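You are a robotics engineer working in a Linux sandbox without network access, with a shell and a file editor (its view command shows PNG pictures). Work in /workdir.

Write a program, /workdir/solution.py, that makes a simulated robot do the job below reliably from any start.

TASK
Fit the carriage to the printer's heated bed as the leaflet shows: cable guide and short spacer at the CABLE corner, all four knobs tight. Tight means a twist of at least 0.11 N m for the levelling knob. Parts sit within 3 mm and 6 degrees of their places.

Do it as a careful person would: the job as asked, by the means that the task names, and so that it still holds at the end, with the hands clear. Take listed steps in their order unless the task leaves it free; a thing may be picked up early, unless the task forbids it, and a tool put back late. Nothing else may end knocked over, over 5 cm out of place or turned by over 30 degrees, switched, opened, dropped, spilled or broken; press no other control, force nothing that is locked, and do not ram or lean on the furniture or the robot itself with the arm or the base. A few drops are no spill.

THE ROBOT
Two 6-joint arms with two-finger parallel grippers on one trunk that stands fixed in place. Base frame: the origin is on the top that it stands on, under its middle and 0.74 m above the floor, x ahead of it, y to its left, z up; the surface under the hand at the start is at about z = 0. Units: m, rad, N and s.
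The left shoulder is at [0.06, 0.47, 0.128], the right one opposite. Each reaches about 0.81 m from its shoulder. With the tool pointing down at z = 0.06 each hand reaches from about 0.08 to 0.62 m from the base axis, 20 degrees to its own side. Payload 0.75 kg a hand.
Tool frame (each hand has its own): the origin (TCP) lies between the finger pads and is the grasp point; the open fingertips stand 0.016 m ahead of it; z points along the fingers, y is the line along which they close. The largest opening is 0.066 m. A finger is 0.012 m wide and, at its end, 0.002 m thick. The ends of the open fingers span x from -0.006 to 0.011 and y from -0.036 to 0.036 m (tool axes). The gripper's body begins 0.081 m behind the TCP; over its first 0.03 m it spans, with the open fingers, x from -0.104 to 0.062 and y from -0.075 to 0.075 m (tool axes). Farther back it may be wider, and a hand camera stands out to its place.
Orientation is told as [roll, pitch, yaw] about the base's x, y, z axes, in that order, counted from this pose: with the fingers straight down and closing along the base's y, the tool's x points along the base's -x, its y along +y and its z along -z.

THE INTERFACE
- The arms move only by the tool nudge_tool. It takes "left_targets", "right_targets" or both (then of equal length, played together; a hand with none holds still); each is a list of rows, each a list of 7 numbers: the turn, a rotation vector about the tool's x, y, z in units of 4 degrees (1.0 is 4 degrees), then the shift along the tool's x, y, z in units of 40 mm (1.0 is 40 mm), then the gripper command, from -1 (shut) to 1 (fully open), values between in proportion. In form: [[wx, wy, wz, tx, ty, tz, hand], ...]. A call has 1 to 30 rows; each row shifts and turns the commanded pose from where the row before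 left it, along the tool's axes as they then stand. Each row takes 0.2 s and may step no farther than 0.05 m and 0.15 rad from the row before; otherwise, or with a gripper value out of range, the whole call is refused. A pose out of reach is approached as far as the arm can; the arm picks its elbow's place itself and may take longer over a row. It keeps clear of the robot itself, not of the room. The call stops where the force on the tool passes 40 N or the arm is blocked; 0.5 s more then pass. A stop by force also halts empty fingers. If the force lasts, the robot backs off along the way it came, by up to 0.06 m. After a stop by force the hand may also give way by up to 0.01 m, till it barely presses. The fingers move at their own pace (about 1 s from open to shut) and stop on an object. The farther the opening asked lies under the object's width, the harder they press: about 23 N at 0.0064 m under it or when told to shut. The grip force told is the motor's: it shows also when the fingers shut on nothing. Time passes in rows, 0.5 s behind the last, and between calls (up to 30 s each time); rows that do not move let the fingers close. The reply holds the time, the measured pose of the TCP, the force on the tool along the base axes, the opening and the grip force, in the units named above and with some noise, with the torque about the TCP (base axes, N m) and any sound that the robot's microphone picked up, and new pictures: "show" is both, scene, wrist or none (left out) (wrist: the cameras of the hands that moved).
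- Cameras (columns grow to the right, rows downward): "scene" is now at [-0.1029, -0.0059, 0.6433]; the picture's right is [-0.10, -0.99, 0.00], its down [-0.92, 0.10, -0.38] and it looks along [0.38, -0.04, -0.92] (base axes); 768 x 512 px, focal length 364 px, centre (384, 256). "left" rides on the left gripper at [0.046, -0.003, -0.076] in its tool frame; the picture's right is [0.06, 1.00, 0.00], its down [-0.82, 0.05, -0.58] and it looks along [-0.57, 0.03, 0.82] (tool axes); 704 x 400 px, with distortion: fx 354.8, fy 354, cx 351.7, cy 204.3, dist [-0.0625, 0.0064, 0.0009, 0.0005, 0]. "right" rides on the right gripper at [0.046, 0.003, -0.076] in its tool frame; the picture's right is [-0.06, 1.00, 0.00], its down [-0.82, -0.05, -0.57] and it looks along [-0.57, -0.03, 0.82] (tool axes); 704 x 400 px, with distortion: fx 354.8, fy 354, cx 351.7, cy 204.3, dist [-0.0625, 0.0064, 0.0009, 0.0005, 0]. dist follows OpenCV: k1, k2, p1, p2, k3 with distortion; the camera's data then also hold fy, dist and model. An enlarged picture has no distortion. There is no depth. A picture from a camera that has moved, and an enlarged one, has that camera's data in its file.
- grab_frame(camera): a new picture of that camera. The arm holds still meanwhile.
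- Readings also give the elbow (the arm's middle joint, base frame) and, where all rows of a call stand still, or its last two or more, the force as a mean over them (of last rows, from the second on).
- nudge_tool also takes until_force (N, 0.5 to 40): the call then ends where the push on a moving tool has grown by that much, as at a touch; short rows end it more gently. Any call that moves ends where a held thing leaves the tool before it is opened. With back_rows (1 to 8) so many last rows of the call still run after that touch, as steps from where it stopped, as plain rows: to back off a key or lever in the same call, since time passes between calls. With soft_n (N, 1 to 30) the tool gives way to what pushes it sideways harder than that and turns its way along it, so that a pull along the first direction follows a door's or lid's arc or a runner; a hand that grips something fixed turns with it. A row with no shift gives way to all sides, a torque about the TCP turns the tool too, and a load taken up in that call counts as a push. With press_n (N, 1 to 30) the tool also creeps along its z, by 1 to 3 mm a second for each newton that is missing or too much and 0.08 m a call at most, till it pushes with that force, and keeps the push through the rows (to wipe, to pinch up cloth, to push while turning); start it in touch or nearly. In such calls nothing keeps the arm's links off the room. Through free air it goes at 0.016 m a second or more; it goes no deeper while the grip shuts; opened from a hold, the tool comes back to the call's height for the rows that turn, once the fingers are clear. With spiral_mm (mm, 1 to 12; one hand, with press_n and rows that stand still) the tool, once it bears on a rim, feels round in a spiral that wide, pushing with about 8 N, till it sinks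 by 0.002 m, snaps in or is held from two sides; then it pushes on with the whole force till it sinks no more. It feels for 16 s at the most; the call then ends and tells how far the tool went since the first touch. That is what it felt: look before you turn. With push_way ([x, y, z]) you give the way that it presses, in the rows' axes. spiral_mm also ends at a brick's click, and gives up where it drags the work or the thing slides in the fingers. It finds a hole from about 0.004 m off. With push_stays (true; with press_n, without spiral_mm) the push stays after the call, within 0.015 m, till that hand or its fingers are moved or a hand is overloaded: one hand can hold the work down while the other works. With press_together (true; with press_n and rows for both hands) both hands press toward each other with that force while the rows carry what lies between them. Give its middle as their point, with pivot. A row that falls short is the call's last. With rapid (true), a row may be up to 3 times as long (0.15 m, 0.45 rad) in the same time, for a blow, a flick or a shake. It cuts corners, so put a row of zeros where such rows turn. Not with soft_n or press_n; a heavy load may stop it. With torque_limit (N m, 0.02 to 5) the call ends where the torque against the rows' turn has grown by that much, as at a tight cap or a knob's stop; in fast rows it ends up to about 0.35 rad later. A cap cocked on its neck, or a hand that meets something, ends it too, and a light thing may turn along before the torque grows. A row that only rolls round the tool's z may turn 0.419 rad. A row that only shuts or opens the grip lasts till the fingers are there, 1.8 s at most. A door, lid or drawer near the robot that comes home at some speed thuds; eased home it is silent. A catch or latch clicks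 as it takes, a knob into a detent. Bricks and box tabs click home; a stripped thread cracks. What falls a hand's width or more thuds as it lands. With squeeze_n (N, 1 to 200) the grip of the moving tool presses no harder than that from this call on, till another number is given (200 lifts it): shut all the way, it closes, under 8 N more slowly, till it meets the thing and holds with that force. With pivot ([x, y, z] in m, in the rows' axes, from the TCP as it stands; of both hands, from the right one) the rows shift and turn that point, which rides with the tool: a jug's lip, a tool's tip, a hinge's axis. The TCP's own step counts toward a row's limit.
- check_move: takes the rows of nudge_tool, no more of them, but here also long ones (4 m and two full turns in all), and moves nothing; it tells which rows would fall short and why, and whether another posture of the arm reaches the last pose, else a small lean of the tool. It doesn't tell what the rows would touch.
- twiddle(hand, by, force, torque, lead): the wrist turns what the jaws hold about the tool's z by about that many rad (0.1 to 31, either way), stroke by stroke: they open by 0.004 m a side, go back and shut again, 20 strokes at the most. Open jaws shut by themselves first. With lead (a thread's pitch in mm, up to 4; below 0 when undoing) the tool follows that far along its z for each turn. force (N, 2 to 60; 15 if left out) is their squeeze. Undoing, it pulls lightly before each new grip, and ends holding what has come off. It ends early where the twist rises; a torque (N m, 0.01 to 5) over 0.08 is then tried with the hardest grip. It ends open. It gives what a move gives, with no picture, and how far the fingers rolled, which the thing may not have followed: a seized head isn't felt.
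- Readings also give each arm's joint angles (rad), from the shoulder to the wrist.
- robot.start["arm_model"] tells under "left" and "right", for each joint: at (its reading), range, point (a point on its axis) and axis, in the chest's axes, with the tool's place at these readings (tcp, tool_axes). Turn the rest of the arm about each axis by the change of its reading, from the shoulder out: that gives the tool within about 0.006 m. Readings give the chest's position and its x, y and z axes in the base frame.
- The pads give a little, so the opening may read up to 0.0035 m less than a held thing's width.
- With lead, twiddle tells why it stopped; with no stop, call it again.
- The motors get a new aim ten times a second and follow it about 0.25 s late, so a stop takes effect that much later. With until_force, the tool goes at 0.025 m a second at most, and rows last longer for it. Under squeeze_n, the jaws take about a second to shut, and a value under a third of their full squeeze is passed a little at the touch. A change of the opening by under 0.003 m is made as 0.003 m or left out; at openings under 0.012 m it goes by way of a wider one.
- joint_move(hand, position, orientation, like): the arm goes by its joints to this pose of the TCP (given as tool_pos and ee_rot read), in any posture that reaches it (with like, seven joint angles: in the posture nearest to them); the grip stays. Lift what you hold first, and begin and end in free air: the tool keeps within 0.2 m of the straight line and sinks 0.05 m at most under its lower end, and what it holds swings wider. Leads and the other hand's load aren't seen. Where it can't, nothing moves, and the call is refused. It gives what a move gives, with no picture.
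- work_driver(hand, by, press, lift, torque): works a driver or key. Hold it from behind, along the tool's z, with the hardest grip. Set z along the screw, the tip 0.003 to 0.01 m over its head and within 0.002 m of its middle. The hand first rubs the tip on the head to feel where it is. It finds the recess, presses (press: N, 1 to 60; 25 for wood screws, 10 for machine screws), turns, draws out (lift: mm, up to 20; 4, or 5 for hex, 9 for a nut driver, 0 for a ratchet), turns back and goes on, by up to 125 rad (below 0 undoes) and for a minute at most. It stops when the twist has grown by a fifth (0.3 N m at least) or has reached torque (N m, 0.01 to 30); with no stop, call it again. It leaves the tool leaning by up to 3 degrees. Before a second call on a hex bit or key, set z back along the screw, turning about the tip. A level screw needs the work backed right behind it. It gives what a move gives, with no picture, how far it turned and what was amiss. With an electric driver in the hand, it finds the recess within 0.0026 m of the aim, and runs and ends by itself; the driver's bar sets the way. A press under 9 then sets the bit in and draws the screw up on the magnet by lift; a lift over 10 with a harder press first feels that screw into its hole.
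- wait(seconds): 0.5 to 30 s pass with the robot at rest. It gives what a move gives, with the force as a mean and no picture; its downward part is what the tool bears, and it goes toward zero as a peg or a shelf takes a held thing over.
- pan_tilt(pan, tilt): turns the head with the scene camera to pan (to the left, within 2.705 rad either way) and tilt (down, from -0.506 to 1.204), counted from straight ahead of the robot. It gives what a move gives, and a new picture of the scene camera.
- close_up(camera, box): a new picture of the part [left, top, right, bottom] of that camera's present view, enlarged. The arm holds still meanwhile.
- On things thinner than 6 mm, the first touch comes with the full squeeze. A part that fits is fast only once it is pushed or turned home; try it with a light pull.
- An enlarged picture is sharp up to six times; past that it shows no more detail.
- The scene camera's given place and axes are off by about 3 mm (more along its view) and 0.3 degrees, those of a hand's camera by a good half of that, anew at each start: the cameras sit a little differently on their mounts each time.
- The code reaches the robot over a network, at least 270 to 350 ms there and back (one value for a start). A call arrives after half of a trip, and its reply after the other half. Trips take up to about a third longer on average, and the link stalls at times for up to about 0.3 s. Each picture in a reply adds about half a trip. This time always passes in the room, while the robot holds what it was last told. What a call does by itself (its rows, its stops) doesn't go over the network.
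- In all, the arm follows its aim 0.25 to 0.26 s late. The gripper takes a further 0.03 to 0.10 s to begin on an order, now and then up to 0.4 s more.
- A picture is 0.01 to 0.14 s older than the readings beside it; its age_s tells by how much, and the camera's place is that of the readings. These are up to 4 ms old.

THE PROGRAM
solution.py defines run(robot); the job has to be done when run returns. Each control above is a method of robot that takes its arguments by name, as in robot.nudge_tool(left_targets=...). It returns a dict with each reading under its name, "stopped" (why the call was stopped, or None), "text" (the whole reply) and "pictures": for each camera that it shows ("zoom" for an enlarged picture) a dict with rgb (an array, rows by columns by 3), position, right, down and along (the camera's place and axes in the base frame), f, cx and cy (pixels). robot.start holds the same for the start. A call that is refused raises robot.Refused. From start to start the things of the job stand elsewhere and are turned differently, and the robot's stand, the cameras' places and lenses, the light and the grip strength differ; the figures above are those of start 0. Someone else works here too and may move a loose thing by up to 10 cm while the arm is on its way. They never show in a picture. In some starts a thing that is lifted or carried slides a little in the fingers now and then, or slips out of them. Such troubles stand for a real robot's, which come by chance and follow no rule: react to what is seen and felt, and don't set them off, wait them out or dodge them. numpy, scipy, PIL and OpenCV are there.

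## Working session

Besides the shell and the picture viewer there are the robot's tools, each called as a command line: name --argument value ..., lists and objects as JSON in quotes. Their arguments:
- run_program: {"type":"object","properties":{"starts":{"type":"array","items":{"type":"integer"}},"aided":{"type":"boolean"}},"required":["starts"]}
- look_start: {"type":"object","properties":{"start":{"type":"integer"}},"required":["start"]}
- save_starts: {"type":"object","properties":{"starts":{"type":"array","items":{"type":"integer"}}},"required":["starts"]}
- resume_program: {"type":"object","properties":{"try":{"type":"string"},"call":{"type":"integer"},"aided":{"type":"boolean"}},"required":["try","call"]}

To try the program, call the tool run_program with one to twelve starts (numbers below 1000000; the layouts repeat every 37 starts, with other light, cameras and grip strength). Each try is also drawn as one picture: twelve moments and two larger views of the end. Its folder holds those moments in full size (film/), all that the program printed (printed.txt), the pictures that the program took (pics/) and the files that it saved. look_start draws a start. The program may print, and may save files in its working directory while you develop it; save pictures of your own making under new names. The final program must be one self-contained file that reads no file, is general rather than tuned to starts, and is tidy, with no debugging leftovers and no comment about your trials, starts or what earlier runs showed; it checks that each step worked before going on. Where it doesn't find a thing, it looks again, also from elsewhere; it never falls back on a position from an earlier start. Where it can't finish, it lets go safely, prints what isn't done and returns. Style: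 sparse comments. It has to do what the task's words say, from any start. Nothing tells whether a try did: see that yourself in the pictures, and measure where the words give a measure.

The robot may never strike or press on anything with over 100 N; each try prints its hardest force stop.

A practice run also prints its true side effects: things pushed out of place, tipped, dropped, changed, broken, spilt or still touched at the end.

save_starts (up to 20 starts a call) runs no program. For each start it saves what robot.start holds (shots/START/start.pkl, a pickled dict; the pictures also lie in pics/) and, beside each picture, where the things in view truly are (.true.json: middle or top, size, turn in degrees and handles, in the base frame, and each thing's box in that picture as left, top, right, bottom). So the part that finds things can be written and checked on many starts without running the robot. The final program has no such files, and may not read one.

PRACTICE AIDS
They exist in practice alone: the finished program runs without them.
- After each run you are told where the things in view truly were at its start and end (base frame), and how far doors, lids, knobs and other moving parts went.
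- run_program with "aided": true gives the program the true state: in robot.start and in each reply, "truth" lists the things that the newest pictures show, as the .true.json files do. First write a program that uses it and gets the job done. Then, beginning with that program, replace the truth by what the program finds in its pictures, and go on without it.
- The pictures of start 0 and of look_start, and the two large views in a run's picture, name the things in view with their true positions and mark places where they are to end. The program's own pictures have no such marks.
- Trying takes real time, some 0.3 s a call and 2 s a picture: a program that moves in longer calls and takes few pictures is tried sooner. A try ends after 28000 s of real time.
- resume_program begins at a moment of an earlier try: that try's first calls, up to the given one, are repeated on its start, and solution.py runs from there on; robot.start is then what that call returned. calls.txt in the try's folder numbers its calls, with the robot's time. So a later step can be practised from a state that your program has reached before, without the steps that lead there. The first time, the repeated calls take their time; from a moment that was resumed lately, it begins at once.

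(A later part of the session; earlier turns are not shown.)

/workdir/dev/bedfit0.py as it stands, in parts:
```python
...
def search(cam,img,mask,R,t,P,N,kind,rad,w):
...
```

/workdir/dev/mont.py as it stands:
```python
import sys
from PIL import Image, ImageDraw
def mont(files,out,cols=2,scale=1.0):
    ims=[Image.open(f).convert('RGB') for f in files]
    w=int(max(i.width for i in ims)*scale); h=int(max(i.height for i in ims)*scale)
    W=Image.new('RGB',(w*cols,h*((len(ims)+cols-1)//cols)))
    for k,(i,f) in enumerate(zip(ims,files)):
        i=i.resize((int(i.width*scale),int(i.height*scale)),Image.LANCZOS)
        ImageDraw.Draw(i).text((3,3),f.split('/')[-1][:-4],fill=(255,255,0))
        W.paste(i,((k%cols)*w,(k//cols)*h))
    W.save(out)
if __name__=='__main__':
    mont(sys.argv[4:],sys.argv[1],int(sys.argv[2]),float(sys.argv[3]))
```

```bash
cd /workdir && cat src/d_models.py; cat dev/ed.py dev/lg.sh dev/trial.py
```

```text
# ---------------------------------------------------------------- the things of the job

class Kind:
    """A kind of part: its shape, its colour, the merit of a sure find, how it is gripped, and the face whose edges are fitted."""

    def __init__(self, name, shape, tint, sure, width, grip, face=None, period=0):
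        self.name, self.shape, self.tint, self.sure, self.face = name, shape, tint, sure, face or shape
        self.width, self.grip, self.period = width * MM, np.array(grip) * MM, period

    def middle(self, T):
        return at(T, self.shape.middle)

    def bottom(self, T):
        return at(T, self.shape.hull)[:, 2].min()


def spacer_shape(height):
    solids = [disc(7.3, 0, 0.6, top=8), disc(8, 0.6, height - 0.9), disc(8, height - 0.9, height, top=7.3)]
    return Shape(solids, [circle(3.2, height), circle(2.4, height - 1.1)])


def carriage_shape():
    solids, rims = [box(-35.9, 35.9, -51.8, 51.8, 0, 4), box(-8.8, 8.8, -21.4, 21.4, 2, 19.5)], [box(-9.1, 9.1, -21.8, 21.8, 4, 4)[0]]
    for i, j in CORNERS:
        arm = np.array([[21.3, 51.8], [35.9, 34.7], [79.5, 69.3], [70.3, 80.9]]) * [i, j]
        wheel = dict(x=22.6 * i, y=39.1 * j, sides=24)
        solids += [slab(arm[::i * j], 0, 4), disc(9, 0, 4, 75 * i, 75 * j, sides=24),
                   disc(11.9, 10, 14, **wheel), disc(11.9, 14, 17.1, top=9, **wheel)]
        rims += [circle(3.5, 4, 75 * i, 75 * j), circle(3.5, 18.9, 22.6 * i, 39.1 * j)]
    return Shape(solids, rims, 2.5)


CORNERS = [(-1, 1), (1, 1), (1, -1), (-1, -1)]  # in the bed's axes, the CABLE corner first
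SCREWS = [np.array([i, j, 0]) * 0.075 for i, j in CORNERS]
BED_TOP, SCREW_TIP = 0.004, 0.038
STRIPE = 0.005335
BED = Shape([box(-100, 100, -100, 100, 0, 4)], step=50)
FITTINGS = Shape([box(-56, -30, 83, 102, 0, 14)] + [disc(3, 4, 39, 75 * i, 75 * j, sides=6) for i, j in CORNERS], step=50)
GUIDE = Kind("cable guide", Shape([disc(9, 0.1, 3.7), box(-8.9, 8.9, 5.1, 27, 0.1, 3.7), box(-8.9, 8.9, 25.7, 39.9, -3.9, 3.7),
                                   box(-8.9, -6.2, 14.2, 39.9, 3, 14.8), box(6.2, 8.9, 14.2, 39.9, 3, 14.8)], [circle(2.3, 3.6)]),
             teal, 0.62, 18, (0, 21, 3), period=2 * np.pi)
SHORT = Kind("short spacer", spacer_shape(14), cool, 0.84, 16, (0, 0, 3.5))
LONG = Kind("long spacer", spacer_shape(18), reddish, 0.8, 16, (0, 0, 4.5))
CARRIAGE = Kind("carriage", carriage_shape(), cool, 0.75, 18, (0, 0, 7.5), period=np.pi)
KNOB = Kind("knob", Shape([disc(19.6, 5.5, 14, top=19), disc(8, 0, 6)]), reddish, 0.85, 40, (0, 0, 4),
            Shape([disc(18.8, 13.9, 14, sides=48)], [circle(2.05, 13.3), circle(2.8, 14)], 2.5))
SPACERS = SHORT, LONG


def on_bed(x, y, outward):
    outward = np.broadcast_to(outward, (len(x), 3))
    return np.c_[x, y, np.full(len(x), BED_TOP)], np.cross(EZ, outward), outward


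def bed_rim():
    along = np.linspace(-0.098, 0.098, 80)
    sides = [[e @ turn(EZ * k * np.pi / 2) for e in on_bed(along, 0 * along + 0.1, EY)] for k in range(4)]
    return [np.vstack(e) for e in zip(*sides)]


def bed_stripes():
    x, y = (g.ravel() for g in np.meshgrid(-0.08765 + STRIPE * np.arange(34), np.linspace(-0.082, 0.082, 25)))
    plain = ~((abs(x) < 0.05) & (y < -0.052)) & ~((x < -0.045) & (y > 0.04))
    return on_bed(x[plain], y[plain], EX)


def bed_ring():
    out = disc(1, 0, 0, sides=40)[0]
    return on_bed(-0.0752 + 0.01545 * out[:, 0], 0.0752 + 0.01545 * out[:, 1], out)


RIM, STRIPES, RING = bed_rim(), bed_stripes(), bed_ring()
RIMS = [[e[abs(RIM[2][:, k]) > 0.5] for e in RIM] for k in (0, 1)]


def blue(r, g, b):
    return (b - r) / (np.median(r + g + b) / 3 + 20)


def find_stripes(view, T):
    points, uv, normal, scale = across(view, T, *STRIPES)
    period = scale * STRIPE
    if not len(points):
        return np.zeros((0, 8))
    s = np.linspace(-1, 1, 24, endpoint=False) + 1 / 24
    window = np.cos(s * np.pi / 2) ** 2 / 12
    values, free = profiles(view, view.layer(light), uv, normal, s * period[:, None], 3)
    values = values - (values @ window)[:, None] - np.outer(values @ (window * s), s) / (window @ s ** 2)
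    wave = values @ (window * np.exp(2j * np.pi * s))
    purity = 2 * abs(wave) ** 2 / (values ** 2 @ window + 1e-9)
    found = uv + normal * (np.angle(wave) / (2 * np.pi) * period)[:, None]
    return np.c_[points, normal, found, purity * (purity > 0.5)][(free.min(1) > 0) & (period > 6)]


def rim_contrast(view, T):
    inner, outer = (view.pixel(at(T, RIM[0] + side * RIM[2])) for side in (-0.007, 0.007))
    seen = sample(view.free, inner) & sample(view.free, outer)
    return (sample(view.layer(cool), inner) - sample(view.layer(cool), outer)) @ seen / (seen.sum() + 30)


def fit_bed(view, guess, reach, doubt, pivot, load=()):
    """Pose of the loaded bed in the camera's axes, and how well its rim in x and y, stripes, ring and carriage agree."""
    T, free = guess, view.free
    scale = view.f[0] / abs(inv(T)[2, 3])
    finest = max(2.5, 0.7 * MM * scale)
    for span in [s for s in reach * scale * 0.6 ** np.arange(9) if s > 1.3 * finest] + [1.3 * finest, finest, finest]:
        coarse, width = span > 1.3 * finest, max(3, span / 4)
        stripes = ring = carriage = np.zeros((0, 8))
        for kind, seat in load[::-1]:
            if kind is CARRIAGE:
                carriage = find_edges(view, T @ seat, kind.shape.seen_from(inv(T @ seat)[:3, 3])[:3], colour, span, width, 0.05)
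                carriage[:, :3] = at(seat, carriage[:, :3])
            view.hide(T @ seat, kind.shape, 6)
        if span < 3 * finest:
            view.hide(T, FITTINGS, 2)
        rims = [find_edges(view, T, rim, cool if coarse else blue, span, width, 0.2 if coarse else 0.08) for rim in RIMS]
        if not coarse:
            stripes, ring = find_stripes(view, T), find_edges(view, T, RING, light, span, max(3, 2.2 * MM * scale), 0.15, ridge=True)
        sets = rims + [stripes, ring, carriage]
        rows = np.vstack([rows * ([1] * 7 + [trust]) for rows, trust in zip(sets, (1, 1, 0.5, 1, 0.5))])
        rows[:, 7] /= 0.4 + (norm(at(T, rows[:, :3]) - pivot) / 0.115) ** 2
        T, view.free = adjust(view, T, rows, span / (2.5 if coarse else 4), guess, doubt, pivot, len(carriage)), free
    return T, np.array([agreement(view, T, part, finest * 0.5) for part in np.split(rows, np.cumsum([len(s) for s in sets[:-1]]))])


# ---------------------------------------------------------------- the fingers in a hand's camera

TIP = 0.016  # how far the fingertips stand ahead of the TCP


def finger_outline():
    corners = np.array([[12.7, 46.3, -9.3], [8, 33.6, 16], [8, 33, 16], [-1.8, 33, 16], [-8.4, 33, -20.3]]) * MM
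    runs = [(np.linspace(a, b, 12)[1:-1], unit(b - a), out)
            for a, b, out in zip(corners[[0, 2, 3]], corners[[1, 3, 4]], [EX, EZ, -EX])]
    half = [np.vstack([np.broadcast_to(run[k], (10, 3)) for run in runs]) for k in range(3)]
    return [np.vstack([e, e * [1, -1, 1]]) for e in half]


def dark(r, g, b):
    return -np.sqrt(r + g + b) / 10


def fit_mount(view, mount):
    """Where the camera sits on the open hand, from the outline of the fingertips."""
    T = guess = inv(mount)
    for span in (18, 12, 7, 4, 3, 3):
        rows = find_edges(view, T, finger_outline(), dark, span, 3, 0.1)
        T = adjust(view, T, rows, span / 3, guess, (0.003, 0.002), np.zeros(3))
    return inv(T), agreement(view, T, rows, 1)


def hide_fingers(view, mount, width):
    outline = np.array([[10, -0.5, 17.5], [-4, -0.5, 17.5], [-20, -0.5, -55], [-20, 90, -55], [23, 90, -40],
                        [21.5, 24, -40], [10, 2, 17.5]]) * MM + EY * width / 2
    for side in (1, -1):
        dense = np.vstack([np.linspace(a, b, 8) for a, b in zip(outline, np.roll(outline, -1, 0))]) * [1, side, 1]
        cv2.fillPoly(view.free, [np.round(view.pixel(at(inv(mount), dense))).astype(np.int32)], 0)

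def sub(p,old,new,n=1):
    s=open(p).read(); assert s.count(old)>=1,(p,old[:60]); open(p,'w').write(s.replace(old,new) if n==0 else s.replace(old,new,n))
def between(p,a,b,new):
    s=open(p).read(); i=s.index(a); j=s.index(b,i) if b else len(s); open(p,'w').write(s[:i]+new+s[j:])
A,B,C,D,Ef,F,G=('/workdir/src/'+n for n in('a_geom.py','b_shapes.py','c_view.py','d_models.py','e_arm.py','f_find.py','g_job.py'))
TR='/workdir/dev/trial.py'
#!/bin/bash
# lg.sh run from_time to_time [pattern to drop]
awk -v a=$2 -v b=$3 '{t=$2; gsub(/\]/,"",t); if (t+0>=a && t+0<=b) print}' /workdir/runs/$1/log.txt | grep -v "TEXT\|detour\|${4:-settle\|ckpt}" | tr -s ' ' | cut -c1-${5:-170}

DROPS = set()


class Dropper(Spy):
    def nudge_tool(self, **kw):
        key = next(k for k in kw if k.endswith("_targets"))
        if DEV.get('drop') and len(kw[key]) > 5:
            width, share = DEV.pop('drop')
            for row in kw[key][int(len(kw[key]) * share):]:
                row[6] = 2 * (width + 0.012) / FULL_OPENING - 1
            note(f"DROP at {share:.2f} of {len(kw[key])}", 1)
        return Spy.__getattr__(self, 'nudge_tool')(**kw)


def run(robot):
    robot = Dropper(robot)
    t0 = time.time()
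    if START in DROPS:
        plain, done, rng = Job.locate_bed, [], np.random.default_rng(START)

        def locate_bed(job, arm, hover):
            if done.count(len(job.fitted)) < 1:
                done.append(len(job.fitted))
                DEV['drop'] = arm.kind.width, rng.uniform(0.0, 0.75)
            return plain(job, arm, hover)
        Job.locate_bed = locate_bed
    try:
        job = load_state(robot) if robot.start['time_s'] > 0 else Job(robot)
        job.work()
        job.withdraw()
        note(f"undone {job.undone()}")
    except Exception:
        note(traceback.format_exc(), 1); note(' | '.join(traceback.format_exc().splitlines()[-4:])[-200:])
```

```bash
cd /workdir && for s in 20 21 22 23 24 25 26 40 41 51 75 79; do echo "== $s: $(grep -c . runs/019_start$s/log.txt)"; grep "TROUBLE" runs/019_start$s/log.txt | tr -s ' ' | cut -c1-80 | awk '{t=$2; $1=""; $2=""; $3=""; printf "%s%s;", t, $0} END {print ""}' | cut -c1-900; done; head -3 runs/019_start75/log.txt | cut -c1-200
```

```text
== 20: 547
65]   the cable guide is not where it was seen;
== 21: 654
113]   the cable guide has tipped in the fingers;
== 22: 525

== 23: 568

== 24: 530

== 25: 586

== 26: 614
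88]   the cable guide can't be fitted as it is held;
== 40: 574

== 41: 1746
107]   the left arm does not reach there;203]   something is under the right hand;271]   the right arm does not reach there;338]   the right arm does not reach there;1174]   the knob has tipped in the fingers;1301]   the knob has tipped in the fingers;1670]   the knob has tipped in the fingers;1782]   the knob does not sit in its place;1918]   the knob does not sit in its place;2186]   something is under the right hand;2344]   something is under the right hand;2582]   something is under the right hand;2730]   something is under the right hand;2902]   something is under the right hand;3067]   something is under the right hand;3497]   the knob does not go on;3727]   something is under the right hand;4038]   the knob does not go on;
== 51: 890
437]   the short spacer has tipped in the fingers;1605]   the knob has tipped in the fingers;1734]   the knob has tipped in the fingers;2043]   the right arm is blocked on its way;2145]   the knob is not in the fingers;
== 75: 610
549]   the right arm is blocked on its way;629]   the right arm is blocked on its way;650]   the carriage is not in the fingers;
== 79: 602
70]   the cable guide is not where it was seen;92]   the cable guide is not where it was seen;186]   the cable guide is not where it was seen;280]   the cable guide is not where it was seen;374]   the cable guide is not where it was seen;469]   the cable guide is not where it was seen;564]   the cable guide is not where it was seen;668]   the cable guide does not keep still;
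[6 10] bed [ 0.3   0.03  0.    0.01 -0.   -1.49] [0.97 0.97 0.99 0.8  0.  ]
[7 10] carriage at [ 0.24 -0.25  0.02] 0.98
[9 10] long spacer at [0.26 0.29 0.02] 0.99
```

```bash
cd /workdir && sh dev/lg.sh 019_start75 480 660 'ckpt\|settle\|slide\|at \[.*\] 0\.' 190 | head -90
```

```text
[248 485] sight held 0.73 moved [ 0.14 0.09 -0.18] [-0.12 0.1 -0. ] width 0.0129
[249 485] sight bed 1 1 [0.88 0.82 0.96 0. 0. ] moved [-0.16 0.74 -0.52] [-0.25 -0.85 0.09]
[254 496] sight held 0.74 moved [-0.13 0.14 0.16] [-0.11 -0.14 0. ] width 0.0129
[255 496] sight bed 0 1 [0.84 0.81 0.93 0. 0. ] moved [-0.11 -0.18 0.91] [ 0.2 0.53 -0.14]
[255 496] line up 0 miss [ 0.12 0.87 -1.45] [-0.67 -0.21 -0.03]
[260 505] entry long spacer short -0.1 at [-0.22 0.18 -0.06 -9.51 -2.81 1.76]
[264 512] sight bed 1 1 [0.92 0.91 0.98 0. 0. ] moved [-0.39 -0.11 0.1 ] [0. 0.36 0.05]
[265 512] placed long spacer 0.71 off [-0.5 0.41 1.29] [-0.14 -0.21 -0.03]
[269 523] spot carriage 1.05 [ 235.58 -254.68 6.93] tilt 0.2 moved [ 0.47 -3.46 -1.07]
[269 523] carriage by right cost 1.11 lean 0.00 direct True
[274 532] spot carriage 0.92 [ 235.5 -254.34 6.64] tilt 0.1 moved [-0.05 0.38 -0.29]
[274 532] pick miss [-0.39 0.12 17.88]
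[278 539] gripped 0.0175 held [ 2.4 0. 15.84] tilt 0.3
[280 541] sight held 0.84 moved [ 0.27 -0.15 0.27] [-0.09 0.21 0.05] width 0.0175
[281 546] STOPPED None :: lead [ 1.48 27.51 -90.3 0.4 45.13 -0.33]
[283 549] TROUBLE the right arm is blocked on its way
[289 562] bed [ 0.29 0.03 0. 0.01 -0. -1.44] [0.97 0.93 0.99 0. 0. ]
[292 562] knob at [0.11 0.23 0.02] 1.03
[292 562] knob at [0.34 0.29 0.02] 1.07
[292 562] knob at [0.06 0.32 0.02] 1.04
[292 562] knob at [0.21 0.33 0.02] 1.07
[292 562] rest inf of 11 None
[305 596] spot carriage 1.04 [ 236.74 -254. 6.81] tilt 0.4 moved [ 0.56 -3.06 -1.19]
[305 596] carriage by right cost 1.47 lean 0.00 direct True
[310 610] spot carriage 0.92 [ 234.89 -253.14 6.97] tilt 0.3 moved [-1.75 0.95 0.14]
[310 610] pick miss [-3.08 -0.36 18.74]
[312 613] spot carriage 0.89 [ 235.41 -253.68 6.76] tilt 0.2 moved [ 0.51 -0.56 -0.2 ]
[312 613] pick miss [-0.2 -0.43 17.19]
[316 620] gripped 0.0175 held [ 3.61 0. 15.24] tilt 0.0
[318 622] sight held 0.79 moved [-0.91 -0.08 0.38] [-0.29 0.19 -0.15] width 0.0175
[319 626] STOPPED stopped in row 6 (right hand): the held thing left the tool; the commanded pose is now the measured one :: lead [ 265.17 575.87 -859.49 7.34 272.42 -140.49]
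[321 629] TROUBLE the right arm is blocked on its way
[326 639] bed [ 0.29 0.03 0. 0.01 -0. -1.44] [0.97 0.93 0.99 0. 0. ]
[329 639] knob at [0.11 0.23 0.02] 1.03
[329 639] knob at [0.34 0.29 0.02] 1.04
[329 639] knob at [0.06 0.32 0.02] 1.05
[329 639] knob at [0.21 0.33 0.02] 1.06
[329 639] rest inf of 11 None
[330 650] TROUBLE the carriage is not in the fingers
```

```bash
cd /workdir && sh dev/lg.sh 019_start75 538 552 'ckpt' 220; sh dev/lg.sh 019_start75 618 652 'ckpt' 220; grep -n "TEXT" runs/019_start75/log.txt | head -3; ls runs/019_start75 runs/019_start75/film; cat src/z_dev.py | sed -n 1,93p
```

```text
[278 539] gripped 0.0175 held [ 2.4 0. 15.84] tilt 0.3
[280 541] sight held 0.84 moved [ 0.27 -0.15 0.27] [-0.09 0.21 0.05] width 0.0175
[281 546] STOPPED None :: lead [ 1.48 27.51 -90.3 0.4 45.13 -0.33]
[283 549] TROUBLE the right arm is blocked on its way
[315 619] slide 17.2 told 19.2 went [ 0.08 2.01 -17.46] F [0.4 0.7 6.5]
[316 620] gripped 0.0175 held [ 3.61 0. 15.24] tilt 0.0
[318 622] sight held 0.79 moved [-0.91 -0.08 0.38] [-0.29 0.19 -0.15] width 0.0175
[319 626] STOPPED stopped in row 6 (right hand): the held thing left the tool; the commanded pose is now the measured one :: lead [ 265.17 575.87 -859.49 7.34 272.42 -140.49]
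[321 629] TROUBLE the right arm is blocked on its way
[326 639] bed [ 0.29 0.03 0. 0.01 -0. -1.44] [0.97 0.93 0.99 0. 0. ]
[327 639] carriage at [ 0.24 -0.23 0.02] 0.99
[329 639] knob at [0.11 0.23 0.02] 1.03
[329 639] knob at [0.34 0.29 0.02] 1.04
[329 639] knob at [0.06 0.32 0.02] 1.05
[329 639] knob at [0.21 0.33 0.02] 1.06
[329 639] rest inf of 11 None
[330 650] TROUBLE the carriage is not in the fingers
runs/019_start75:
calls.txt
film
film.png
fits.pkl
log.txt
moves.txt
ov
pics
printed.txt
solution.py

runs/019_start75/film:
00_0s.png
01_56s.png
02_109s.png
03_173s.png
04_276s.png
05_430s.png
06_639s.png
07_779s.png
08_967s.png
09_1194s.png
10_1469s.png
11_1765s.png

import os, pickle, time, io, traceback, hashlib
np.set_printoptions(precision=2, suppress=True, linewidth=250)
START = int(os.path.basename(os.getcwd()).split("start")[1].split("_")[0]) if "start" in os.path.basename(os.getcwd()) else -1
DEV = dict(t=0, calls=0, last=None, shots=0)


def note(text, level=0):
    if level == 0:
        print(f"[{DEV['t']:.0f}] {text}")
    with open("log.txt", "a") as f:
        f.write(f"[{DEV['calls']} {DEV['t']:.0f}] {text}\n")


def note_reply(arm):
    r = arm.reply
    odd = [l for l in r['text'].splitlines() if not l.startswith(('time_s', 'left_', 'right_', 'chest', 'head pan', 'left joints allow', 'right joints allow', 'stops so far'))]
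    if odd and hasattr(arm, "aim"):
        note("   TEXT " + " | ".join(odd)[:400], 1)
    if hasattr(arm, "aim"):
        with open("moves.txt", "a") as f:
            f.write(f"{DEV['calls']} {r['time_s']} {arm.side} p {arm.tool()[:3, 3] * 1e3} q {arm.q} lead {(arm.aim - arm.q) * 1e3} F {r[arm.side + '_contact_force']} M {r[arm.side + '_moment']} w {arm.width} {r['stopped'] or ''}\n")


def note_view(view, tag, bed=None, part=None):
    im = (255 * (view.rgb / 255) ** .75).astype(np.uint8)
    im[view.free == 0] = im[view.free == 0] * 0.85 + np.array([0, 30, 0])

    def dots(P, T, c):
        X = at(T, P)
        for u in view.pixel(X[(X[:, 2] > 0.02) & (norm(X[:, :2]) < 1.45 * X[:, 2])]):
            cv2.circle(im, tuple(np.round(np.clip(u, -1e4, 1e4) * 8).astype(int)), 9, c, -1, cv2.LINE_AA, 3)
    if bed is not None:
        dots(RIM[0], bed, (255, 255, 0)); dots(RING[0], bed, (255, 0, 255))
        dots(np.array([s + EZ * z for s in SCREWS for z in np.arange(4, 39, 4.25) * MM]), bed, (255, 0, 0))
    if part is not None:
        p, t, o, ol = part[0].face.seen_from(inv(part[1])[:3, 3])
        dots(p[ol], part[1], (255, 255, 0)); dots(p[~ol], part[1], (255, 0, 255))
    os.makedirs("ov", exist_ok=True)
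    cv2.imwrite(f"ov/{DEV['calls']:04d}_{tag}.jpg", im[..., ::-1], [cv2.IMWRITE_JPEG_QUALITY, 88])
    with open("fits.pkl", "ab") as f:
        pickle.dump((DEV['calls'], tag, view.pose, np.packbits(view.free), bed, part and (part[0].name, part[1])), f)


class Spy:
    def __init__(self, robot):
        self.real, self.start, self.Refused = robot, robot.start, robot.Refused

    def __getattr__(self, name):
        def call(**kw):
            r = getattr(self.real, name)(**kw)
            DEV['calls'] += 1
            if 'time_s' in r:
                DEV['t'] = r['time_s']
            DEV['last'] = r
            return r
        return call


def key_of(r):
    return hashlib.md5(repr((START, round(r['time_s']), np.round(r['left_joint angles'], 1).tolist(), np.round(r['right_joint angles'], 1).tolist())).encode()).hexdigest()[:10]


def save_state(job, tag):
    job.robot.wait(seconds=0.5)
    names = {id(v): k for k, v in globals().items() if isinstance(v, (Kind, Shape, type)) and getattr(v, '__module__', None) == __name__}

    class P(pickle.Pickler):
        def persistent_id(self, o):
            return 'robot' if o is job.robot else names.get(id(o))
    for v in [job.scene] + [a.lens for a in job.arms]:
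        v.layers = {}
    os.makedirs('/workdir/ckpt', exist_ok=True)
    with open(f"/workdir/ckpt/{START}_{DEV['t']:.1f}.pkl", 'wb') as f:
        P(f).dump((job, DEV['calls']))
    note(f"ckpt {tag} call {DEV['calls']}", 1)


def load_state(robot):
    import glob
    t = robot.start['time_s']
    f = min(glob.glob(f"/workdir/ckpt/{START}_*.pkl"), key=lambda f: abs(float(f.split('_')[-1][:-4]) - t))

    class U(pickle.Unpickler):
        def persistent_load(self, k):
            return robot if k == 'robot' else globals()[k]
    job, DEV['calls'] = U(open(f, 'rb')).load()
    DEV['t'] = t
    note(f"resumed {f} at {t}")
    return job


exec(open('/workdir/dev/trial.py').read())
```

```bash
cd /workdir && awk '$1>=276 && $1<=284' runs/019_start75/moves.txt | tr -s ' ' | cut -c1-260; echo; awk '$1>=316 && $1<=331' runs/019_start75/moves.txt | tr -s ' ' | cut -c1-260; sed -n 279,284p runs/019_start75/calls.txt | cut -c1-250; grep -n "STOPPED None" runs/01[89]*/log.txt | cut -c1-150
```

```text
276 535.9 right p [ 238.02 -254.87 33.18] q [ 0.85 -0.04 2.31 0.09 0.85 1.2 ] lead [ 4.79 2.88 -3.97 -1.08 1.24 10.86] F [0.7, 0.8, 6.0] M [-0.19, 0.16, 0.09] w 0.0357 
277 537.3 right p [ 238.04 -254.83 30.77] q [ 0.85 -0.03 2.31 0.09 0.85 1.2 ] lead [ 4.62 3.42 -1.77 -0.79 -3.26 9.1 ] F [-0.9, -0.8, 4.0] M [-0.28, 0.21, 0.0] w 0.0357 
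278 538.8 right p [ 237.83 -255.17 29.96] q [ 0.85 -0.03 2.31 0.09 0.85 1.2 ] lead [ 5.52 0.35 -1.57 -2.09 -4.13 12.99] F [-2.0, -0.7, 7.1] M [-0.09, 0.03, 0.04] w 0.0175 
279 540.9 right p [ 239.09 -255.06 62.35] q [ 0.85 -0.1 2.26 0.09 0.97 1.2 ] lead [ 0.69 -36. -12.58 4.2 4.03 1.57] F [0.4, 1.9, -11.1] M [0.16, -0.26, -0.04] w 0.0175 
283 549.2 right p [353.08 17.41 110.26] q [1. 0.97 0.37 0.09 1.82 0.83] lead [ 0.42 26.93 -85.7 1.52 40.71 1.81] F [-9.3, -15.1, -3.6] M [0.17, -0.07, -0.01] w 0.0175 

316 620.3 right p [ 232.46 -251.44 29.51] q [ 0.88 -0.03 2.32 0.09 0.83 -1.92] lead [ 2.49 -0.58 2.44 1.84 -1.19 1.3 ] F [1.4, 0.0, 9.4] M [-0.31, 0.27, 0.05] w 0.0175 
317 622.4 right p [ 233.93 -250.42 62.17] q [ 0.88 -0.1 2.27 0.09 0.96 -1.91] lead [ 0.15 -37.33 -9.93 2.92 3.65 -1.44] F [0.3, 0.6, -10.6] M [0.26, -0.12, -0.07] w 0.0175 
321 629.1 right p [ 250.81 -187.2 148.37] q [ 0.95 -0.03 1.87 0.08 1.3 -1.95] lead [ -1.47 -31.71 -17.76 4.28 5.54 -7.45] F [0.4, 1.1, -8.1] M [0.28, -0.15, -0.02] w 0.0 
324 637.8 right p [ 268.35 -479.37 203.98] q [-0.07 -0.52 2.13 0.09 1.5 -0.11] lead [ -6.43 -23.93 -0.55 2.26 7.07 5.95] F [9.8, 0.5, 4.0] M [0.04, -0.26, 0.01] w 0.0 
330 649.7 right p [ 232.78 -249.52 61.32] q [ 0.88 -0.1 2.27 0.09 0.96 -1.92] lead [-2.7 -1.06 3.2 -1.08 -1.79 0.11] F [1.0, -0.7, 5.5] M [-0.2, 0.17, 0.06] w 0.0 
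279 540.9 s nudge_tool
280 541.2 s close_up
281 546.3 s nudge_tool
282 547.4 s joint_move
283 549.2 s nudge_tool
284 550.3 s joint_move
runs/019_start51/log.txt:794:[1024 2040]    STOPPED None :: lead [  62.6   -62.86  117.34  -21.29 -100.29  258.34]
runs/019_start75/log.txt:238:[281 546]    STOPPED None :: lead [  1.48  27.51 -90.3    0.4   45.13  -0.33]
```

```bash
cd /workdir && cat > /tmp/el.py <<'E'
import glob,re,numpy as np
rows=[]
for f in glob.glob('runs/01[6789]_*/moves.txt'):
    for l in open(f):
        m=re.search(r'q \[(.*?)\] lead \[(.*?)\]',l)
        q=np.array(m.group(1).split(),float); d=np.array(m.group(2).split(),float)
        if q[2]<0.9: rows.append((q[2],d[2],d[1],d[4]))
r=np.array(rows)
for a in np.arange(0.2,0.9,0.05):
    s=r[(r[:,0]>=a)&(r[:,0]<a+0.05)]
    if len(s): print(f"{a:.2f} n {len(s)} lead2 {np.percentile(s[:,1],[0,10,50,90,100]).round(0)} lead1 {np.percentile(s[:,2],[0,50,100]).round(0)}")
E
python3 /tmp/el.py; sh dev/lg.sh 019_start79 55 190 'ckpt\|settle\|slide' 190 | head -50
```

```text
0.25 n 7 lead2 [-36. -27.  15.  60.  64.] lead1 [-43. -22.   7.]
0.30 n 11 lead2 [-76. -57.   3.  20.  34.] lead1 [-33. -14.  22.]
0.35 n 9 lead2 [-86. -75. -28. -13.  -6.] lead1 [-29.  -6.  27.]
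0.40 n 12 lead2 [-28. -18.  -5.   7.  17.] lead1 [-22. -11.   3.]
0.45 n 37 lead2 [-65. -45. -11.  23.  43.] lead1 [-46.  -9.  20.]
0.50 n 18 lead2 [-64. -43. -15.  13.  30.] lead1 [-29.  -6.  16.]
0.55 n 55 lead2 [-77. -42.  -8.  19.  34.] lead1 [-68. -10.  29.]
0.60 n 67 lead2 [-50. -29. -13.  17.  32.] lead1 [-37.  -6.  13.]
0.65 n 86 lead2 [-54. -33. -13.  11.  31.] lead1 [-59.  -6.  24.]
0.70 n 181 lead2 [-45. -23.  -9.   9.  34.] lead1 [-62. -13.  15.]
0.75 n 205 lead2 [-51. -25. -10.   8.  20.] lead1 [-59.  -9.  12.]
0.80 n 342 lead2 [-53. -25.  -6.   9.  43.] lead1 [-75. -13.  19.]
0.85 n 363 lead2 [-52. -21.  -7.   9.  33.] lead1 [-72. -12.  23.]
[25 55] cal left [0.89 0.93 0.9 0. 0. ] bias [-0.82 0.52 -0.62 0.52 3.19 0.46] bed [-3.1 -1.97 -0.35] cost 5.0
[29 70] TROUBLE the cable guide is not where it was seen
[34 81] bed [ 0.29 0.06 -0.01 -0. -0. -1.47] [0.97 0.97 0.99 0.8 0. ]
[35 81] carriage at [ 0.26 -0.22 0.02] 0.98
[37 81] long spacer at [0.27 0.22 0.02] 1.01
[37 81] long spacer at [0.26 0.3 0.02] 0.99
[37 81] long spacer at [0.28 0.33 0.02] 0.98
[37 81] knob at [0.11 0.25 0.02] 1.05
[37 81] knob at [0.32 0.25 0.02] 1.07
[37 81] knob at [0.19 0.31 0.02] 1.06
[37 81] cable guide at [0.33 0.43 0.01] 0.83
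[37 81] short spacer at [0.3 0.38 0.02] 0.97
[37 81] knob at [0.22 0.39 0.02] 1.06
[39 92] TROUBLE the cable guide is not where it was seen
[44 103] bed [ 0.29 0.06 -0.01 -0. -0. -1.47] [0.97 0.97 0.99 0.82 0. ]
[45 103] carriage at [ 0.26 -0.22 0.02] 0.98
[47 103] long spacer at [0.26 0.3 0.02] 1.00
[47 103] long spacer at [0.27 0.22 0.02] 1.01
[47 103] long spacer at [0.28 0.33 0.02] 0.98
[47 103] knob at [0.11 0.25 0.02] 1.05
[47 103] knob at [0.32 0.25 0.02] 1.07
[47 103] knob at [0.19 0.31 0.02] 1.07
[47 103] cable guide at [0.33 0.43 0.01] 0.82
[47 103] short spacer at [0.3 0.38 0.02] 0.97
[47 103] knob at [0.22 0.38 0.02] 1.06
[82 186] TROUBLE the cable guide is not where it was seen
```

```bash
cd /workdir && ls runs/019_start79/ov | head -30 | tr '\n' ' '; python3 dev/mont.py /tmp/m.png 3 0.6 $(ls runs/019_start79/ov/*lost* | head -7) $(ls runs/019_start79/ov/*spot* | head -2); grep -n "cable guide at\|spot cable\|cable guide by" runs/019_start79/log.txt | tr -s ' ' | cut -c1-140 | tail -22
```

```text
0012_cal.jpg 0014_cal.jpg 0016_cal.jpg 0021_cal.jpg 0023_cal.jpg 0025_cal.jpg 0029_lost0.58.jpg 0039_lost0.56.jpg 0082_lost0.59.jpg 0125_lost0.58.jpg 0168_lost0.54.jpg 0211_lost0.55.jpg 0254_lost0.58.jpg 0297_spot.jpg 0302_spot.jpg 0346_spot.jpg 0351_spot.jpg 0357_held.jpg 0361_held.jpg 0362_bed.jpg 0369_held.jpg 0370_bed.jpg 0379_bed.jpg 0380_placed.jpg 0384_spot.jpg 0389_spot.jpg 0395_held.jpg 0399_held.jpg 0400_bed.jpg 0405_held.jpg 9:[9 11] cable guide at [0.33 0.43 0.01] 0.87
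32:[37 81] cable guide at [0.33 0.43 0.01] 0.83
44:[47 103] cable guide at [0.33 0.43 0.01] 0.82
56:[90 197] cable guide at [0.33 0.43 0.01] 0.83
68:[133 291] cable guide at [0.33 0.43 0.01] 0.82
80:[176 386] cable guide at [0.33 0.43 0.01] 0.86
92:[219 480] cable guide at [0.33 0.43 0.01] 0.82
104:[262 575] cable guide at [0.33 0.43 0.01] 0.84
107:[297 658] spot cable guide 0.69 [311.52 464.47 -3.63] tilt 6.7 moved [-10.68 14.69 -10.89]
108:[297 658] cable guide by left cost 6.31 lean 0.00 direct True
111:[302 668] spot cable guide 1.07 [315.79 461.18 3.35] tilt 17.0 moved [ 5.28 -1.25 9.58]
121:[310 679] cable guide at [0.33 0.43 0.01] 0.86
124:[346 764] spot cable guide 1.00 [315.01 461.83 2.41] tilt 16.6 moved [-5.82 13.79 -2.31]
125:[346 764] cable guide by left cost 6.15 lean 0.00 direct True
128:[351 773] spot cable guide 0.91 [315.48 461.39 2.91] tilt 16.9 moved [ 0.35 -0.46 0.57]
```

View /tmp/m.png

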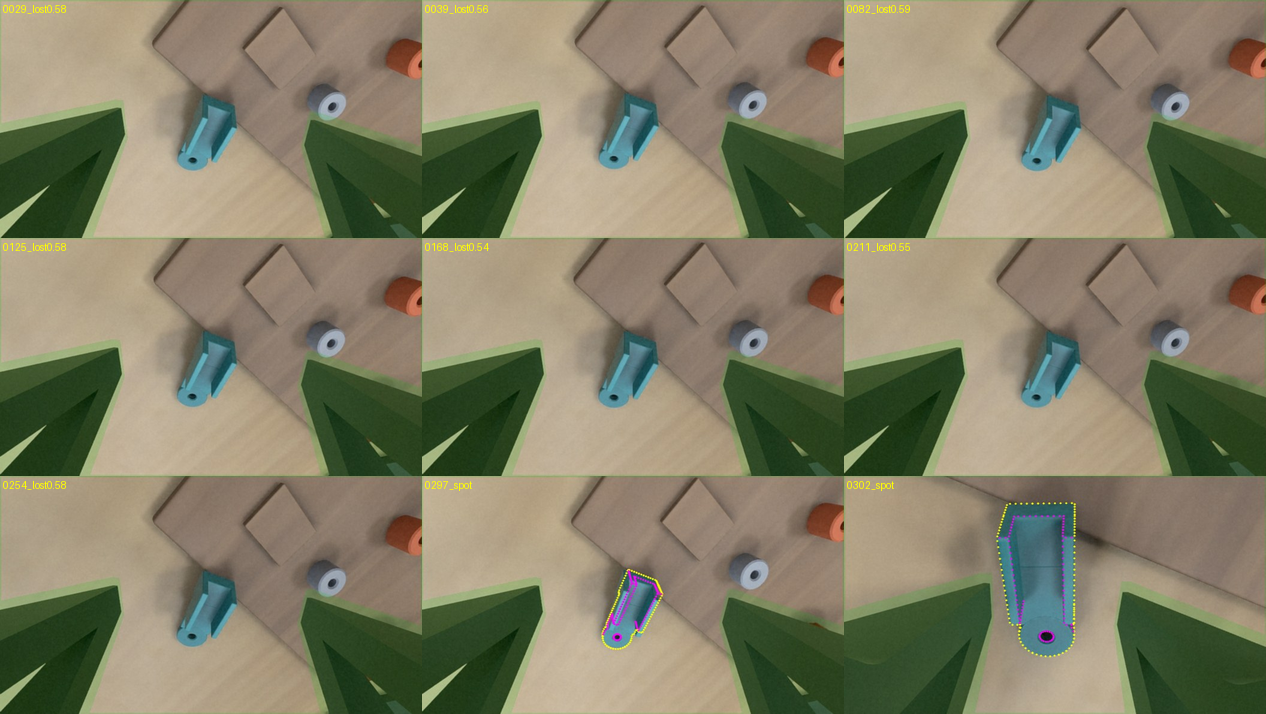

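```bash
cd /workdir && cat src/f_find.py; sed -n 1,212p src/c_view.py | grep -n "^def \|^class \|    def "
```

```text
# ---------------------------------------------------------------- finding things

CELL = 0.0025
MAP_CORNER, MAP_CELLS = np.array([-0.15, -0.65]), (360, 520)


def table_map(view, measure, z):
    """A layer of the picture as seen from straight above."""
    x, y = np.meshgrid(*[MAP_CORNER[k] + CELL * np.arange(MAP_CELLS[k]) for k in (0, 1)], indexing="ij")
    uv = view.pixel(at(inv(view.pose), np.dstack([x, y, 0 * x + z])))
    return sample(view.layer(measure), uv) * sample(view.free, uv)


def footprint(outlines, yaw, half):
    mask = np.zeros((2 * half + 1,) * 2, np.uint8)
    for corners in outlines:
        cells = (corners @ turn(EZ * yaw).T)[:, 1::-1] / CELL + half
        cv2.fillConvexPoly(mask, cv2.convexHull(np.round(cells * 8).astype(np.int32)), 1, shift=3)
    return mask


def seek(image, inner, outer, yaws, half):
    """The pose on the table at which the map is highest in the inner outlines and lowest in the outer ones."""
    best = -1, None
    for yaw in yaws:
        inside = footprint(inner, yaw, half)
        around = footprint(outer, yaw, half) if outer else cv2.dilate(inside, np.ones((9, 9), np.uint8))
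        around = around > inside
        kernel = (inside / inside.sum() - around / around.sum()).astype(np.float32)
        _, score, _, cell = cv2.minMaxLoc(cv2.filter2D(image, -1, kernel, borderType=cv2.BORDER_REPLICATE))
        if score > best[0]:
            best = score, pose([*(MAP_CORNER + CELL * np.array(cell[::-1])), 0], turn(EZ * yaw))
    return best


def paper(r, g, b):
    return ramp(b / np.median(b), 1.0, 1.35) * ramp((r - b) / (r + g + b + 60), 0.09, 0.04)


def seek_leaflet(view):
    """The middle of the foot of the leaflet's stand, x pointing into it."""
    face, table = ([np.vstack(box(x0, x1, -215, 215, 0, 0)) * MM] for x0, x1 in ((0, 20), (-20, 0)))
    wide = [np.vstack(box(0, 20, -240, 240, 0, 0)) * MM]
    score, T = seek(table_map(view, paper, 0), face, table + wide, np.radians(np.arange(-40, 41, 2)), 100)
    return T if score > 0.3 else None


def seek_carriage(view, measure=cool, z=0.008):
    _, T = seek(table_map(view, measure, z + 0.004), CARRIAGE.shape.corners, None, np.radians(np.arange(0, 180, 4)), 60)
    return above(T, z)


def bare(view, place):
    """Whether there is nothing but plain wood round a place on the table."""
    uv = view.pixel(at(inv(view.pose), place + np.vstack([circle(r, 0) for r in range(4, 45, 8)]) * MM))
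    return sample(view.layer(cool), uv).max() < 0.4 and np.ptp(sample(view.layer(light), uv)) < 0.25


def blobs(view, kind):
    """Places in the base frame where a spot has this part's colour and size."""
    r, g, b = cv2.split(view.rgb)
    mask = (view.layer(kind.tint) > 0.45) & (view.free > 0)
    if kind is SHORT:
        mask &= (view.layer(teal) < 0.6) & (b > 0.45 * np.median(b))
    mask = mask.astype(np.uint8)
    cv2.drawContours(mask, cv2.findContours(mask, cv2.RETR_EXTERNAL, cv2.CHAIN_APPROX_SIMPLE)[0], -1, 1, -1)
    _, labels, stats, middles = cv2.connectedComponentsWithStats(mask)
    depth = cv2.distanceTransform(np.pad(mask, 1), cv2.DIST_L2, 5)[1:-1, 1:-1].copy()
    places = []
    for _ in range(60):
        _, radius, _, (u, v) = cv2.minMaxLoc(depth)
        place = view.ground([u, v], 0.016)
        per_metre = view.f[0] / at(inv(view.pose), place)[2]
        if radius < 3:
            break
        spot = cv2.circle(np.zeros_like(mask), (u, v), int(radius), 1, -1) > 0
        cv2.circle(depth, (u, v), int(radius * 1.6), 0, -1)
        size, area = radius / per_metre / MM, stats[labels[v, u], 4] / (per_metre * MM) ** 2
        yellowish = (g - b)[spot].mean() > 0.16 * (r - b)[spot].mean()
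        if kind is GUIDE and 5 < size < 20 and 300 < area < 1600:
            places.append(view.ground(middles[labels[v, u]], 0.014))
            depth[labels == labels[v, u]] = 0
        elif (kind is KNOB and 6 < size < 25 and 350 < area < 6500 and not yellowish
              or kind is LONG and 5.5 < size < 12 and yellowish or kind is SHORT and 5.5 < size < 12 and area < 520):
            if kind is not KNOB or all(norm(place - other) > 0.028 for other in places):
                places.append(place)
    return places


def scan(view, kind, T, reach):
    """The pose within reach of T, on its level, where the edges look most like the part's, and how much so."""
    steps = np.arange(-reach, reach, 0.0007)
    shifts = np.stack(np.meshgrid(steps, steps, [0]), -1).reshape(-1, 3)
    scores = likeness(view, kind, inv(view.pose) @ T, shifts @ view.pose[:3, :3])
    return pose(shifts[scores.argmax()]) @ T, scores.max()


def attitudes(kind):
    """Ways in which a part may lie the right way up."""
    if kind is GUIDE:
        return [turn(EZ * yaw) @ turn(EX * 0.15) for yaw in np.arange(12) * np.pi / 6]
    return [np.eye(3)] + [turn(0.4 * way) for way in (EX, -EX, EY, -EY)] * (kind is KNOB)


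def fallen(kind):
    """Ways in which a spacer may lie on its side."""
    return [turn(EZ * yaw) @ turn(EX * np.pi / 2) for yaw in np.arange(6) * np.pi / 6 if kind in SPACERS]


def identify(view, kind, guesses, reach=0.006):
    """The best fit from these guesses in the base frame, and its merit (about 1 for a sure one)."""
    best = None, 0
    for guess in inv(view.pose) @ np.reshape(guesses, (-1, 4, 4)):
        margin = round(10 * MM * view.f[0] / max(guess[2, 3], 0.05))
        around = view.cover(guess, kind.shape, margin) & ~view.cover(guess, kind.shape) & (view.free > 0)
        if not around.any():
            continue
        tinted = kind.tint is not cool or view.layer(cool)[around].mean() < 0.5
        T, agreed = fit_part(view, kind, guess, reach, (0.015, 0.35), tinted)
        alike = likeness(view, kind, T, np.zeros((1, 3)))[0]
        merit = (agreed + alike) / 2 + 0.08
        if tinted:
            filled = overlap(view, kind, T)
            merit = max(min(merit, filled + 0.35), min((agreed + 2 * filled) / 2.7, alike + 0.3))
        if merit > best[1] and T[2, 3] > 0.04:
            best = view.pose @ T, merit
    return best


def at_height(view, kind, T, z):
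    """The pose, slid along the line of sight until the part's middle is at this height."""
    middle = kind.middle(T)
    return pose(view.ground(view.pixel(at(inv(view.pose), middle)), z) - middle) @ T


def lying_at(kind, place, ways):
    return [pose(place - R @ kind.shape.middle, R) for R in ways]


def sightings(view, kind, bed):
    """Guesses at the pose of each thing in the picture that may be such a part, on the table or on the bed."""
    if kind is CARRIAGE:
        roughs = [seek_carriage(view)]
        if bed is not None:
            roughs += [T for T in [seek_carriage(view, steel, 0.022)] if norm((T - bed)[:2, 3]) < 0.1]
        return [[rough, rough @ pose(axes=turn(EZ * np.pi / 2))] for rough in roughs]
    found = [lying_at(kind, place, attitudes(kind) + fallen(kind)) for place in blobs(view, kind)]
    if kind is SHORT and bed is not None:
        tiles = at(bed, [(x, y, BED_TOP) for x in (-0.065, 0, 0.065) for y in (-0.065, 0, 0.065)])
        found += [[T] for T, score in (scan(view, kind, pose(tile), 0.036) for tile in tiles) if score > 0.55]
    return found
4:class View:
7:    def __init__(self, picture):
19:    def layer(self, measure):
24:    def pixel(self, X):
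31:    def ground(self, uv, z):
40:    def cover(self, T, shape, margin=0):
48:    def hide(self, T, shape, margin=7):
52:def sample(image, uv):
58:def ramp(value, low, high):
62:def light(r, g, b):
66:def slope(r, g, b):
71:def colour(r, g, b):
75:def cool(r, g, b):
80:def steel(r, g, b):
84:def teal(r, g, b):
88:def reddish(r, g, b):
97:def across(view, T, points, tangents, outward):
109:def profiles(view, image, uv, normal, offsets, spread):
115:def find_edges(view, T, edges, measure, reach, width, least, ridge=False, innermost=False):
140:def misses(view, T, rows):
144:def agreement(view, T, rows, pixels):
149:def adjust(view, T, rows, noise, guess, doubt, pivot, loose=0):
173:def fit_part(view, kind, guess, reach, doubt, tinted=True):
196:def overlap(view, kind, T):
204:def likeness(view, kind, T, shifts):
```

```bash
cd /workdir && sed -n 140,212p src/c_view.py; sed -n 4,24p src/c_view.py; cat dev/hover.py | head -30; ls runs/019_start79/pics | sed -n 14,24p; ls dev
```

```text
def misses(view, T, rows):
    return ((rows[:, 5:7] - view.pixel(at(T, rows[:, :3]))) * rows[:, 3:5]).sum(1)


def agreement(view, T, rows, pixels):
    """The share of the edge points that were found where the pose puts them."""
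    return ((abs(misses(view, T, rows)) < pixels) & (rows[:, 7] > 0)).sum() / (len(rows) + 5)


def adjust(view, T, rows, noise, guess, doubt, pivot, loose=0):
    """Robust pose from edge rows, held toward a guess that may be off by doubt (m, rad, and m in height if less) about the pivot.

    The last rows, as many as loose, belong to a part with some play in the plane and are shifted by it."""
    stiff = np.diag(1 / np.r_[np.repeat(doubt[:2], 3), PLAY] ** 2)
    for height in doubt[2:]:
        stiff[:3, :3] += np.outer(guess[:3, 2], guess[:3, 2]) / height ** 2
    about, play = pose(pivot), np.zeros(3)
    flat = np.stack(np.broadcast_arrays(EX, EY, np.cross(EZ, rows[:, :3])), 2)
    flat[:len(rows) - loose] = 0
    for _ in range(3):
        X = at(T, rows[:, :3])
        uv = view.pixel(X)
        slope = np.stack([((view.pixel(X + e * 1e-5) - uv) * rows[:, 3:5]).sum(1) * 1e5 for e in np.eye(3)], 1)
        J = np.c_[slope, np.cross(X - pivot, slope), np.einsum("ij,ijk->ik", slope @ T[:3, :3], flat)]
        miss = ((rows[:, 5:7] - uv) * rows[:, 3:5]).sum(1)
        weight = rows[:, 7] / (noise * (1 + (miss / noise) ** 2)) ** 2
        off = np.r_[twist_of(inv(about) @ T @ inv(guess) @ about), play]
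        change = np.linalg.solve(J.T @ (J * weight[:, None]) + stiff, J.T @ (weight * miss) - stiff @ off)
        T, play = nudged(about, change[:6]) @ inv(about) @ T, play + change[6:]
        rows[:, :3] += flat @ change[6:]
    return T


def fit_part(view, kind, guess, reach, doubt, tinted=True):
    """Pose of a part in the camera's axes, sought within reach (m) of the guess, and how well it agrees."""
    T, pivot = guess, at(guess, kind.face.middle)
    scale = view.f[0] / pivot[2]
    finest = max(3, 0.5 * MM * scale)
    for span in [s for s in reach * scale * 0.62 ** np.arange(8) if s > finest] + [finest, finest]:
        *edges, outline = kind.face.seen_from(inv(T)[:3, 3])
        rim = [e[outline] for e in edges]
        coarse = span > 1.7 * finest
        if kind.face is not kind.shape:
            rows = find_edges(view, T, rim, colour, span, 2.5, 0.07, innermost=True)
        elif tinted:
            rows = find_edges(view, T, rim, kind.tint, span, max(3, span / 3), 0.2)
        else:
            rows = find_edges(view, T, edges, colour, span, max(3, span / 4), 0.07)
        if not coarse:
            rows[:, 7] *= 0.15 if kind.face is kind.shape else 1
            fine = find_edges(view, T, edges, colour, span, 2.5, 0.05)
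            rows = np.vstack([rows, fine])
        T = adjust(view, T, rows, span / 3, guess, doubt, pivot)
    return T, agreement(view, T, fine, finest * 0.5)


def overlap(view, kind, T):
    """How well the part's colour fills its outline, and only that."""
    inside = view.cover(T, kind.shape)
    near = view.cover(T, kind.shape, round(4 * MM * view.f[0] / T[2, 3])) & (view.free > 0)
    tint = view.layer(kind.tint)[near]
    return tint[inside[near]].sum() / (np.maximum(tint, inside[near]).sum() + 1)


def likeness(view, kind, T, shifts):
    """How much the picture's edges run like those of the part at T, for each of these shifts."""
    points, _, normal, _ = across(view, T, *kind.face.seen_from(inv(T)[:3, 3])[:3])
    if len(points) < 40:
        return np.zeros(len(shifts))
    uv = view.pixel(at(T, points) + shifts[:, None])
    found = sample(view.layer(slope), uv)
    strength = norm(found) ** 2
    return (sample(view.free, uv) * (2 * (found * normal).sum(-1) ** 2 - strength) / (strength + 0.007 ** 2)).mean(1)
class View:
    """A picture with its camera; points are given in the camera's axes."""

    def __init__(self, picture):
        self.rgb = cv2.GaussianBlur(np.asarray(picture["rgb"], np.float32), (0, 0), 0.7)
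        axes = np.array([picture["right"], picture["down"], picture["along"]]).T
        self.pose = pose(picture["position"], turn(turn_of(axes)))
        self.f = np.array([picture["f"], picture.get("fy", picture["f"])])
        self.c = np.array([picture["cx"], picture["cy"]]) - 0.5
        self.k = np.array(picture.get("dist", np.zeros(5)), float)
        self.size = np.array(self.rgb.shape[1::-1])
        self.free = np.zeros(self.rgb.shape[:2], np.uint8)
        self.free[2:-2, 2:-2] = 1
        self.layers = {}

    def layer(self, measure):
        if measure not in self.layers:
            self.layers[measure] = np.asarray(measure(*cv2.split(self.rgb)), np.float32)
        return self.layers[measure]

    def pixel(self, X):
exec(open('/workdir/dev/lib.py').read())
import re,collections
def entries(prefixes):
  for run in sorted(os.listdir('/workdir/runs')):
    if not run.startswith(prefixes): continue
    try: pics,fits=loadrun(run)
    except Exception: continue
    side=None; n=0; load=[]; knobs=[]
    for l in open(f'/workdir/runs/{run}/log.txt'):
        m=re.search(r'knob by (left|right)',l)
        if m: side=m[1][0].upper(); n=0
        m=re.match(r'\[(\d+) (\d+)\]\s+entry knob short (\S+) at \[(.*?)\]',l)
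        if m and float(m[3])<9:
            call=int(m[1]); n+=1
            b=[f for f in fits if f[0]<call and f[1]=='bed'][-1]; h=[f for f in fits if f[0]<call and f[1]=='held'][-1]
            B=b[2]@b[4]; K=h[2]@h[5][1]; k=int(np.argmin([norm(at(B,s)[:2]-K[:2,3]) for s in SCREWS]))
            load=[]
            for f in fits:
                if f[0]<call and f[1]=='placed' and f[5][0]!='knob':
                    bb=[g for g in fits if g[0]<f[0] and g[1]=='bed'][-1]; T=inv(bb[2]@bb[4])@f[2]@f[5][1]; kind=KINDS[f[5][0]]
                    place=min((p for kk,p in STEPS if kk is kind),key=lambda p:norm(p-T[:3,3]))
                    load.append((kind,pose(place,turn(EZ*(0 if kind is not CARRIAGE else np.pi*round(heading(T)/np.pi))))))
            load+=[(KNOB,pose(SCREWS[j]+EZ*0.026)) for j in (0,2,3,1)[:(0,2,3,1).index(k)]]
            yield dict(run=run,call=call,side=side,n=n,k=k,B=B,K=K,short=float(m[3]),at=np.array(m[4].split(),float),load=load,pics=pics,b=b,h=h)
if __name__=='__main__':
  out=[]
  for e in entries(('018','019')):
    B,K,k,h=e['B'],e['K'],e['k'],e['h']
    v=viewof(e['pics'],h); v.hide(h[5][1],KNOB.shape); guess=inv(v.pose)@B; tip=SCREWS[k]+EZ*SCREW_TIP
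    fwd=unit(h[2][:3,2]*[1,1,0]); ax=np.array([fwd,np.cross(EZ,fwd),EZ]); inward=unit((B[:3,3]-at(B,SCREWS[k]))*[1,1,0])
009_zoom.png
010_zoom.json
010_zoom.png
011_right.json
011_right.png
014_right.json
014_right.png
016_right.json
016_right.png
019_right.json
019_right.png
b1.py
b2.py
b3.py
b4.py
b5.py
b6.py
base.py
bedfit0.py
bedset.py
build.py
c1.py
ck.py
d2.py
d3.py
d4.py
dims.py
e1.py
e2.py
e3.py
e4.py
ed.py
entries.py
f1.py
f10.py
f11.py
f2.py
f3.py
f4.py
f5.py
f6.py
f7.py
f8.py
f9.py
g1.py
g2.py
g3.py
g4.py
g5.py
h1.py
h2.py
h3.py
hover.py
k1.py
kin0.py
knobstats.py
lg.sh
lib.py
lint.py
m1.py
m2.py
mont.py
r1.py
s1.py
slips.py
t1.py
t2.py
t3.py
tg.py
tq.py
trial.py
trial_knob.py
trial_tight.py
vis0.py
```

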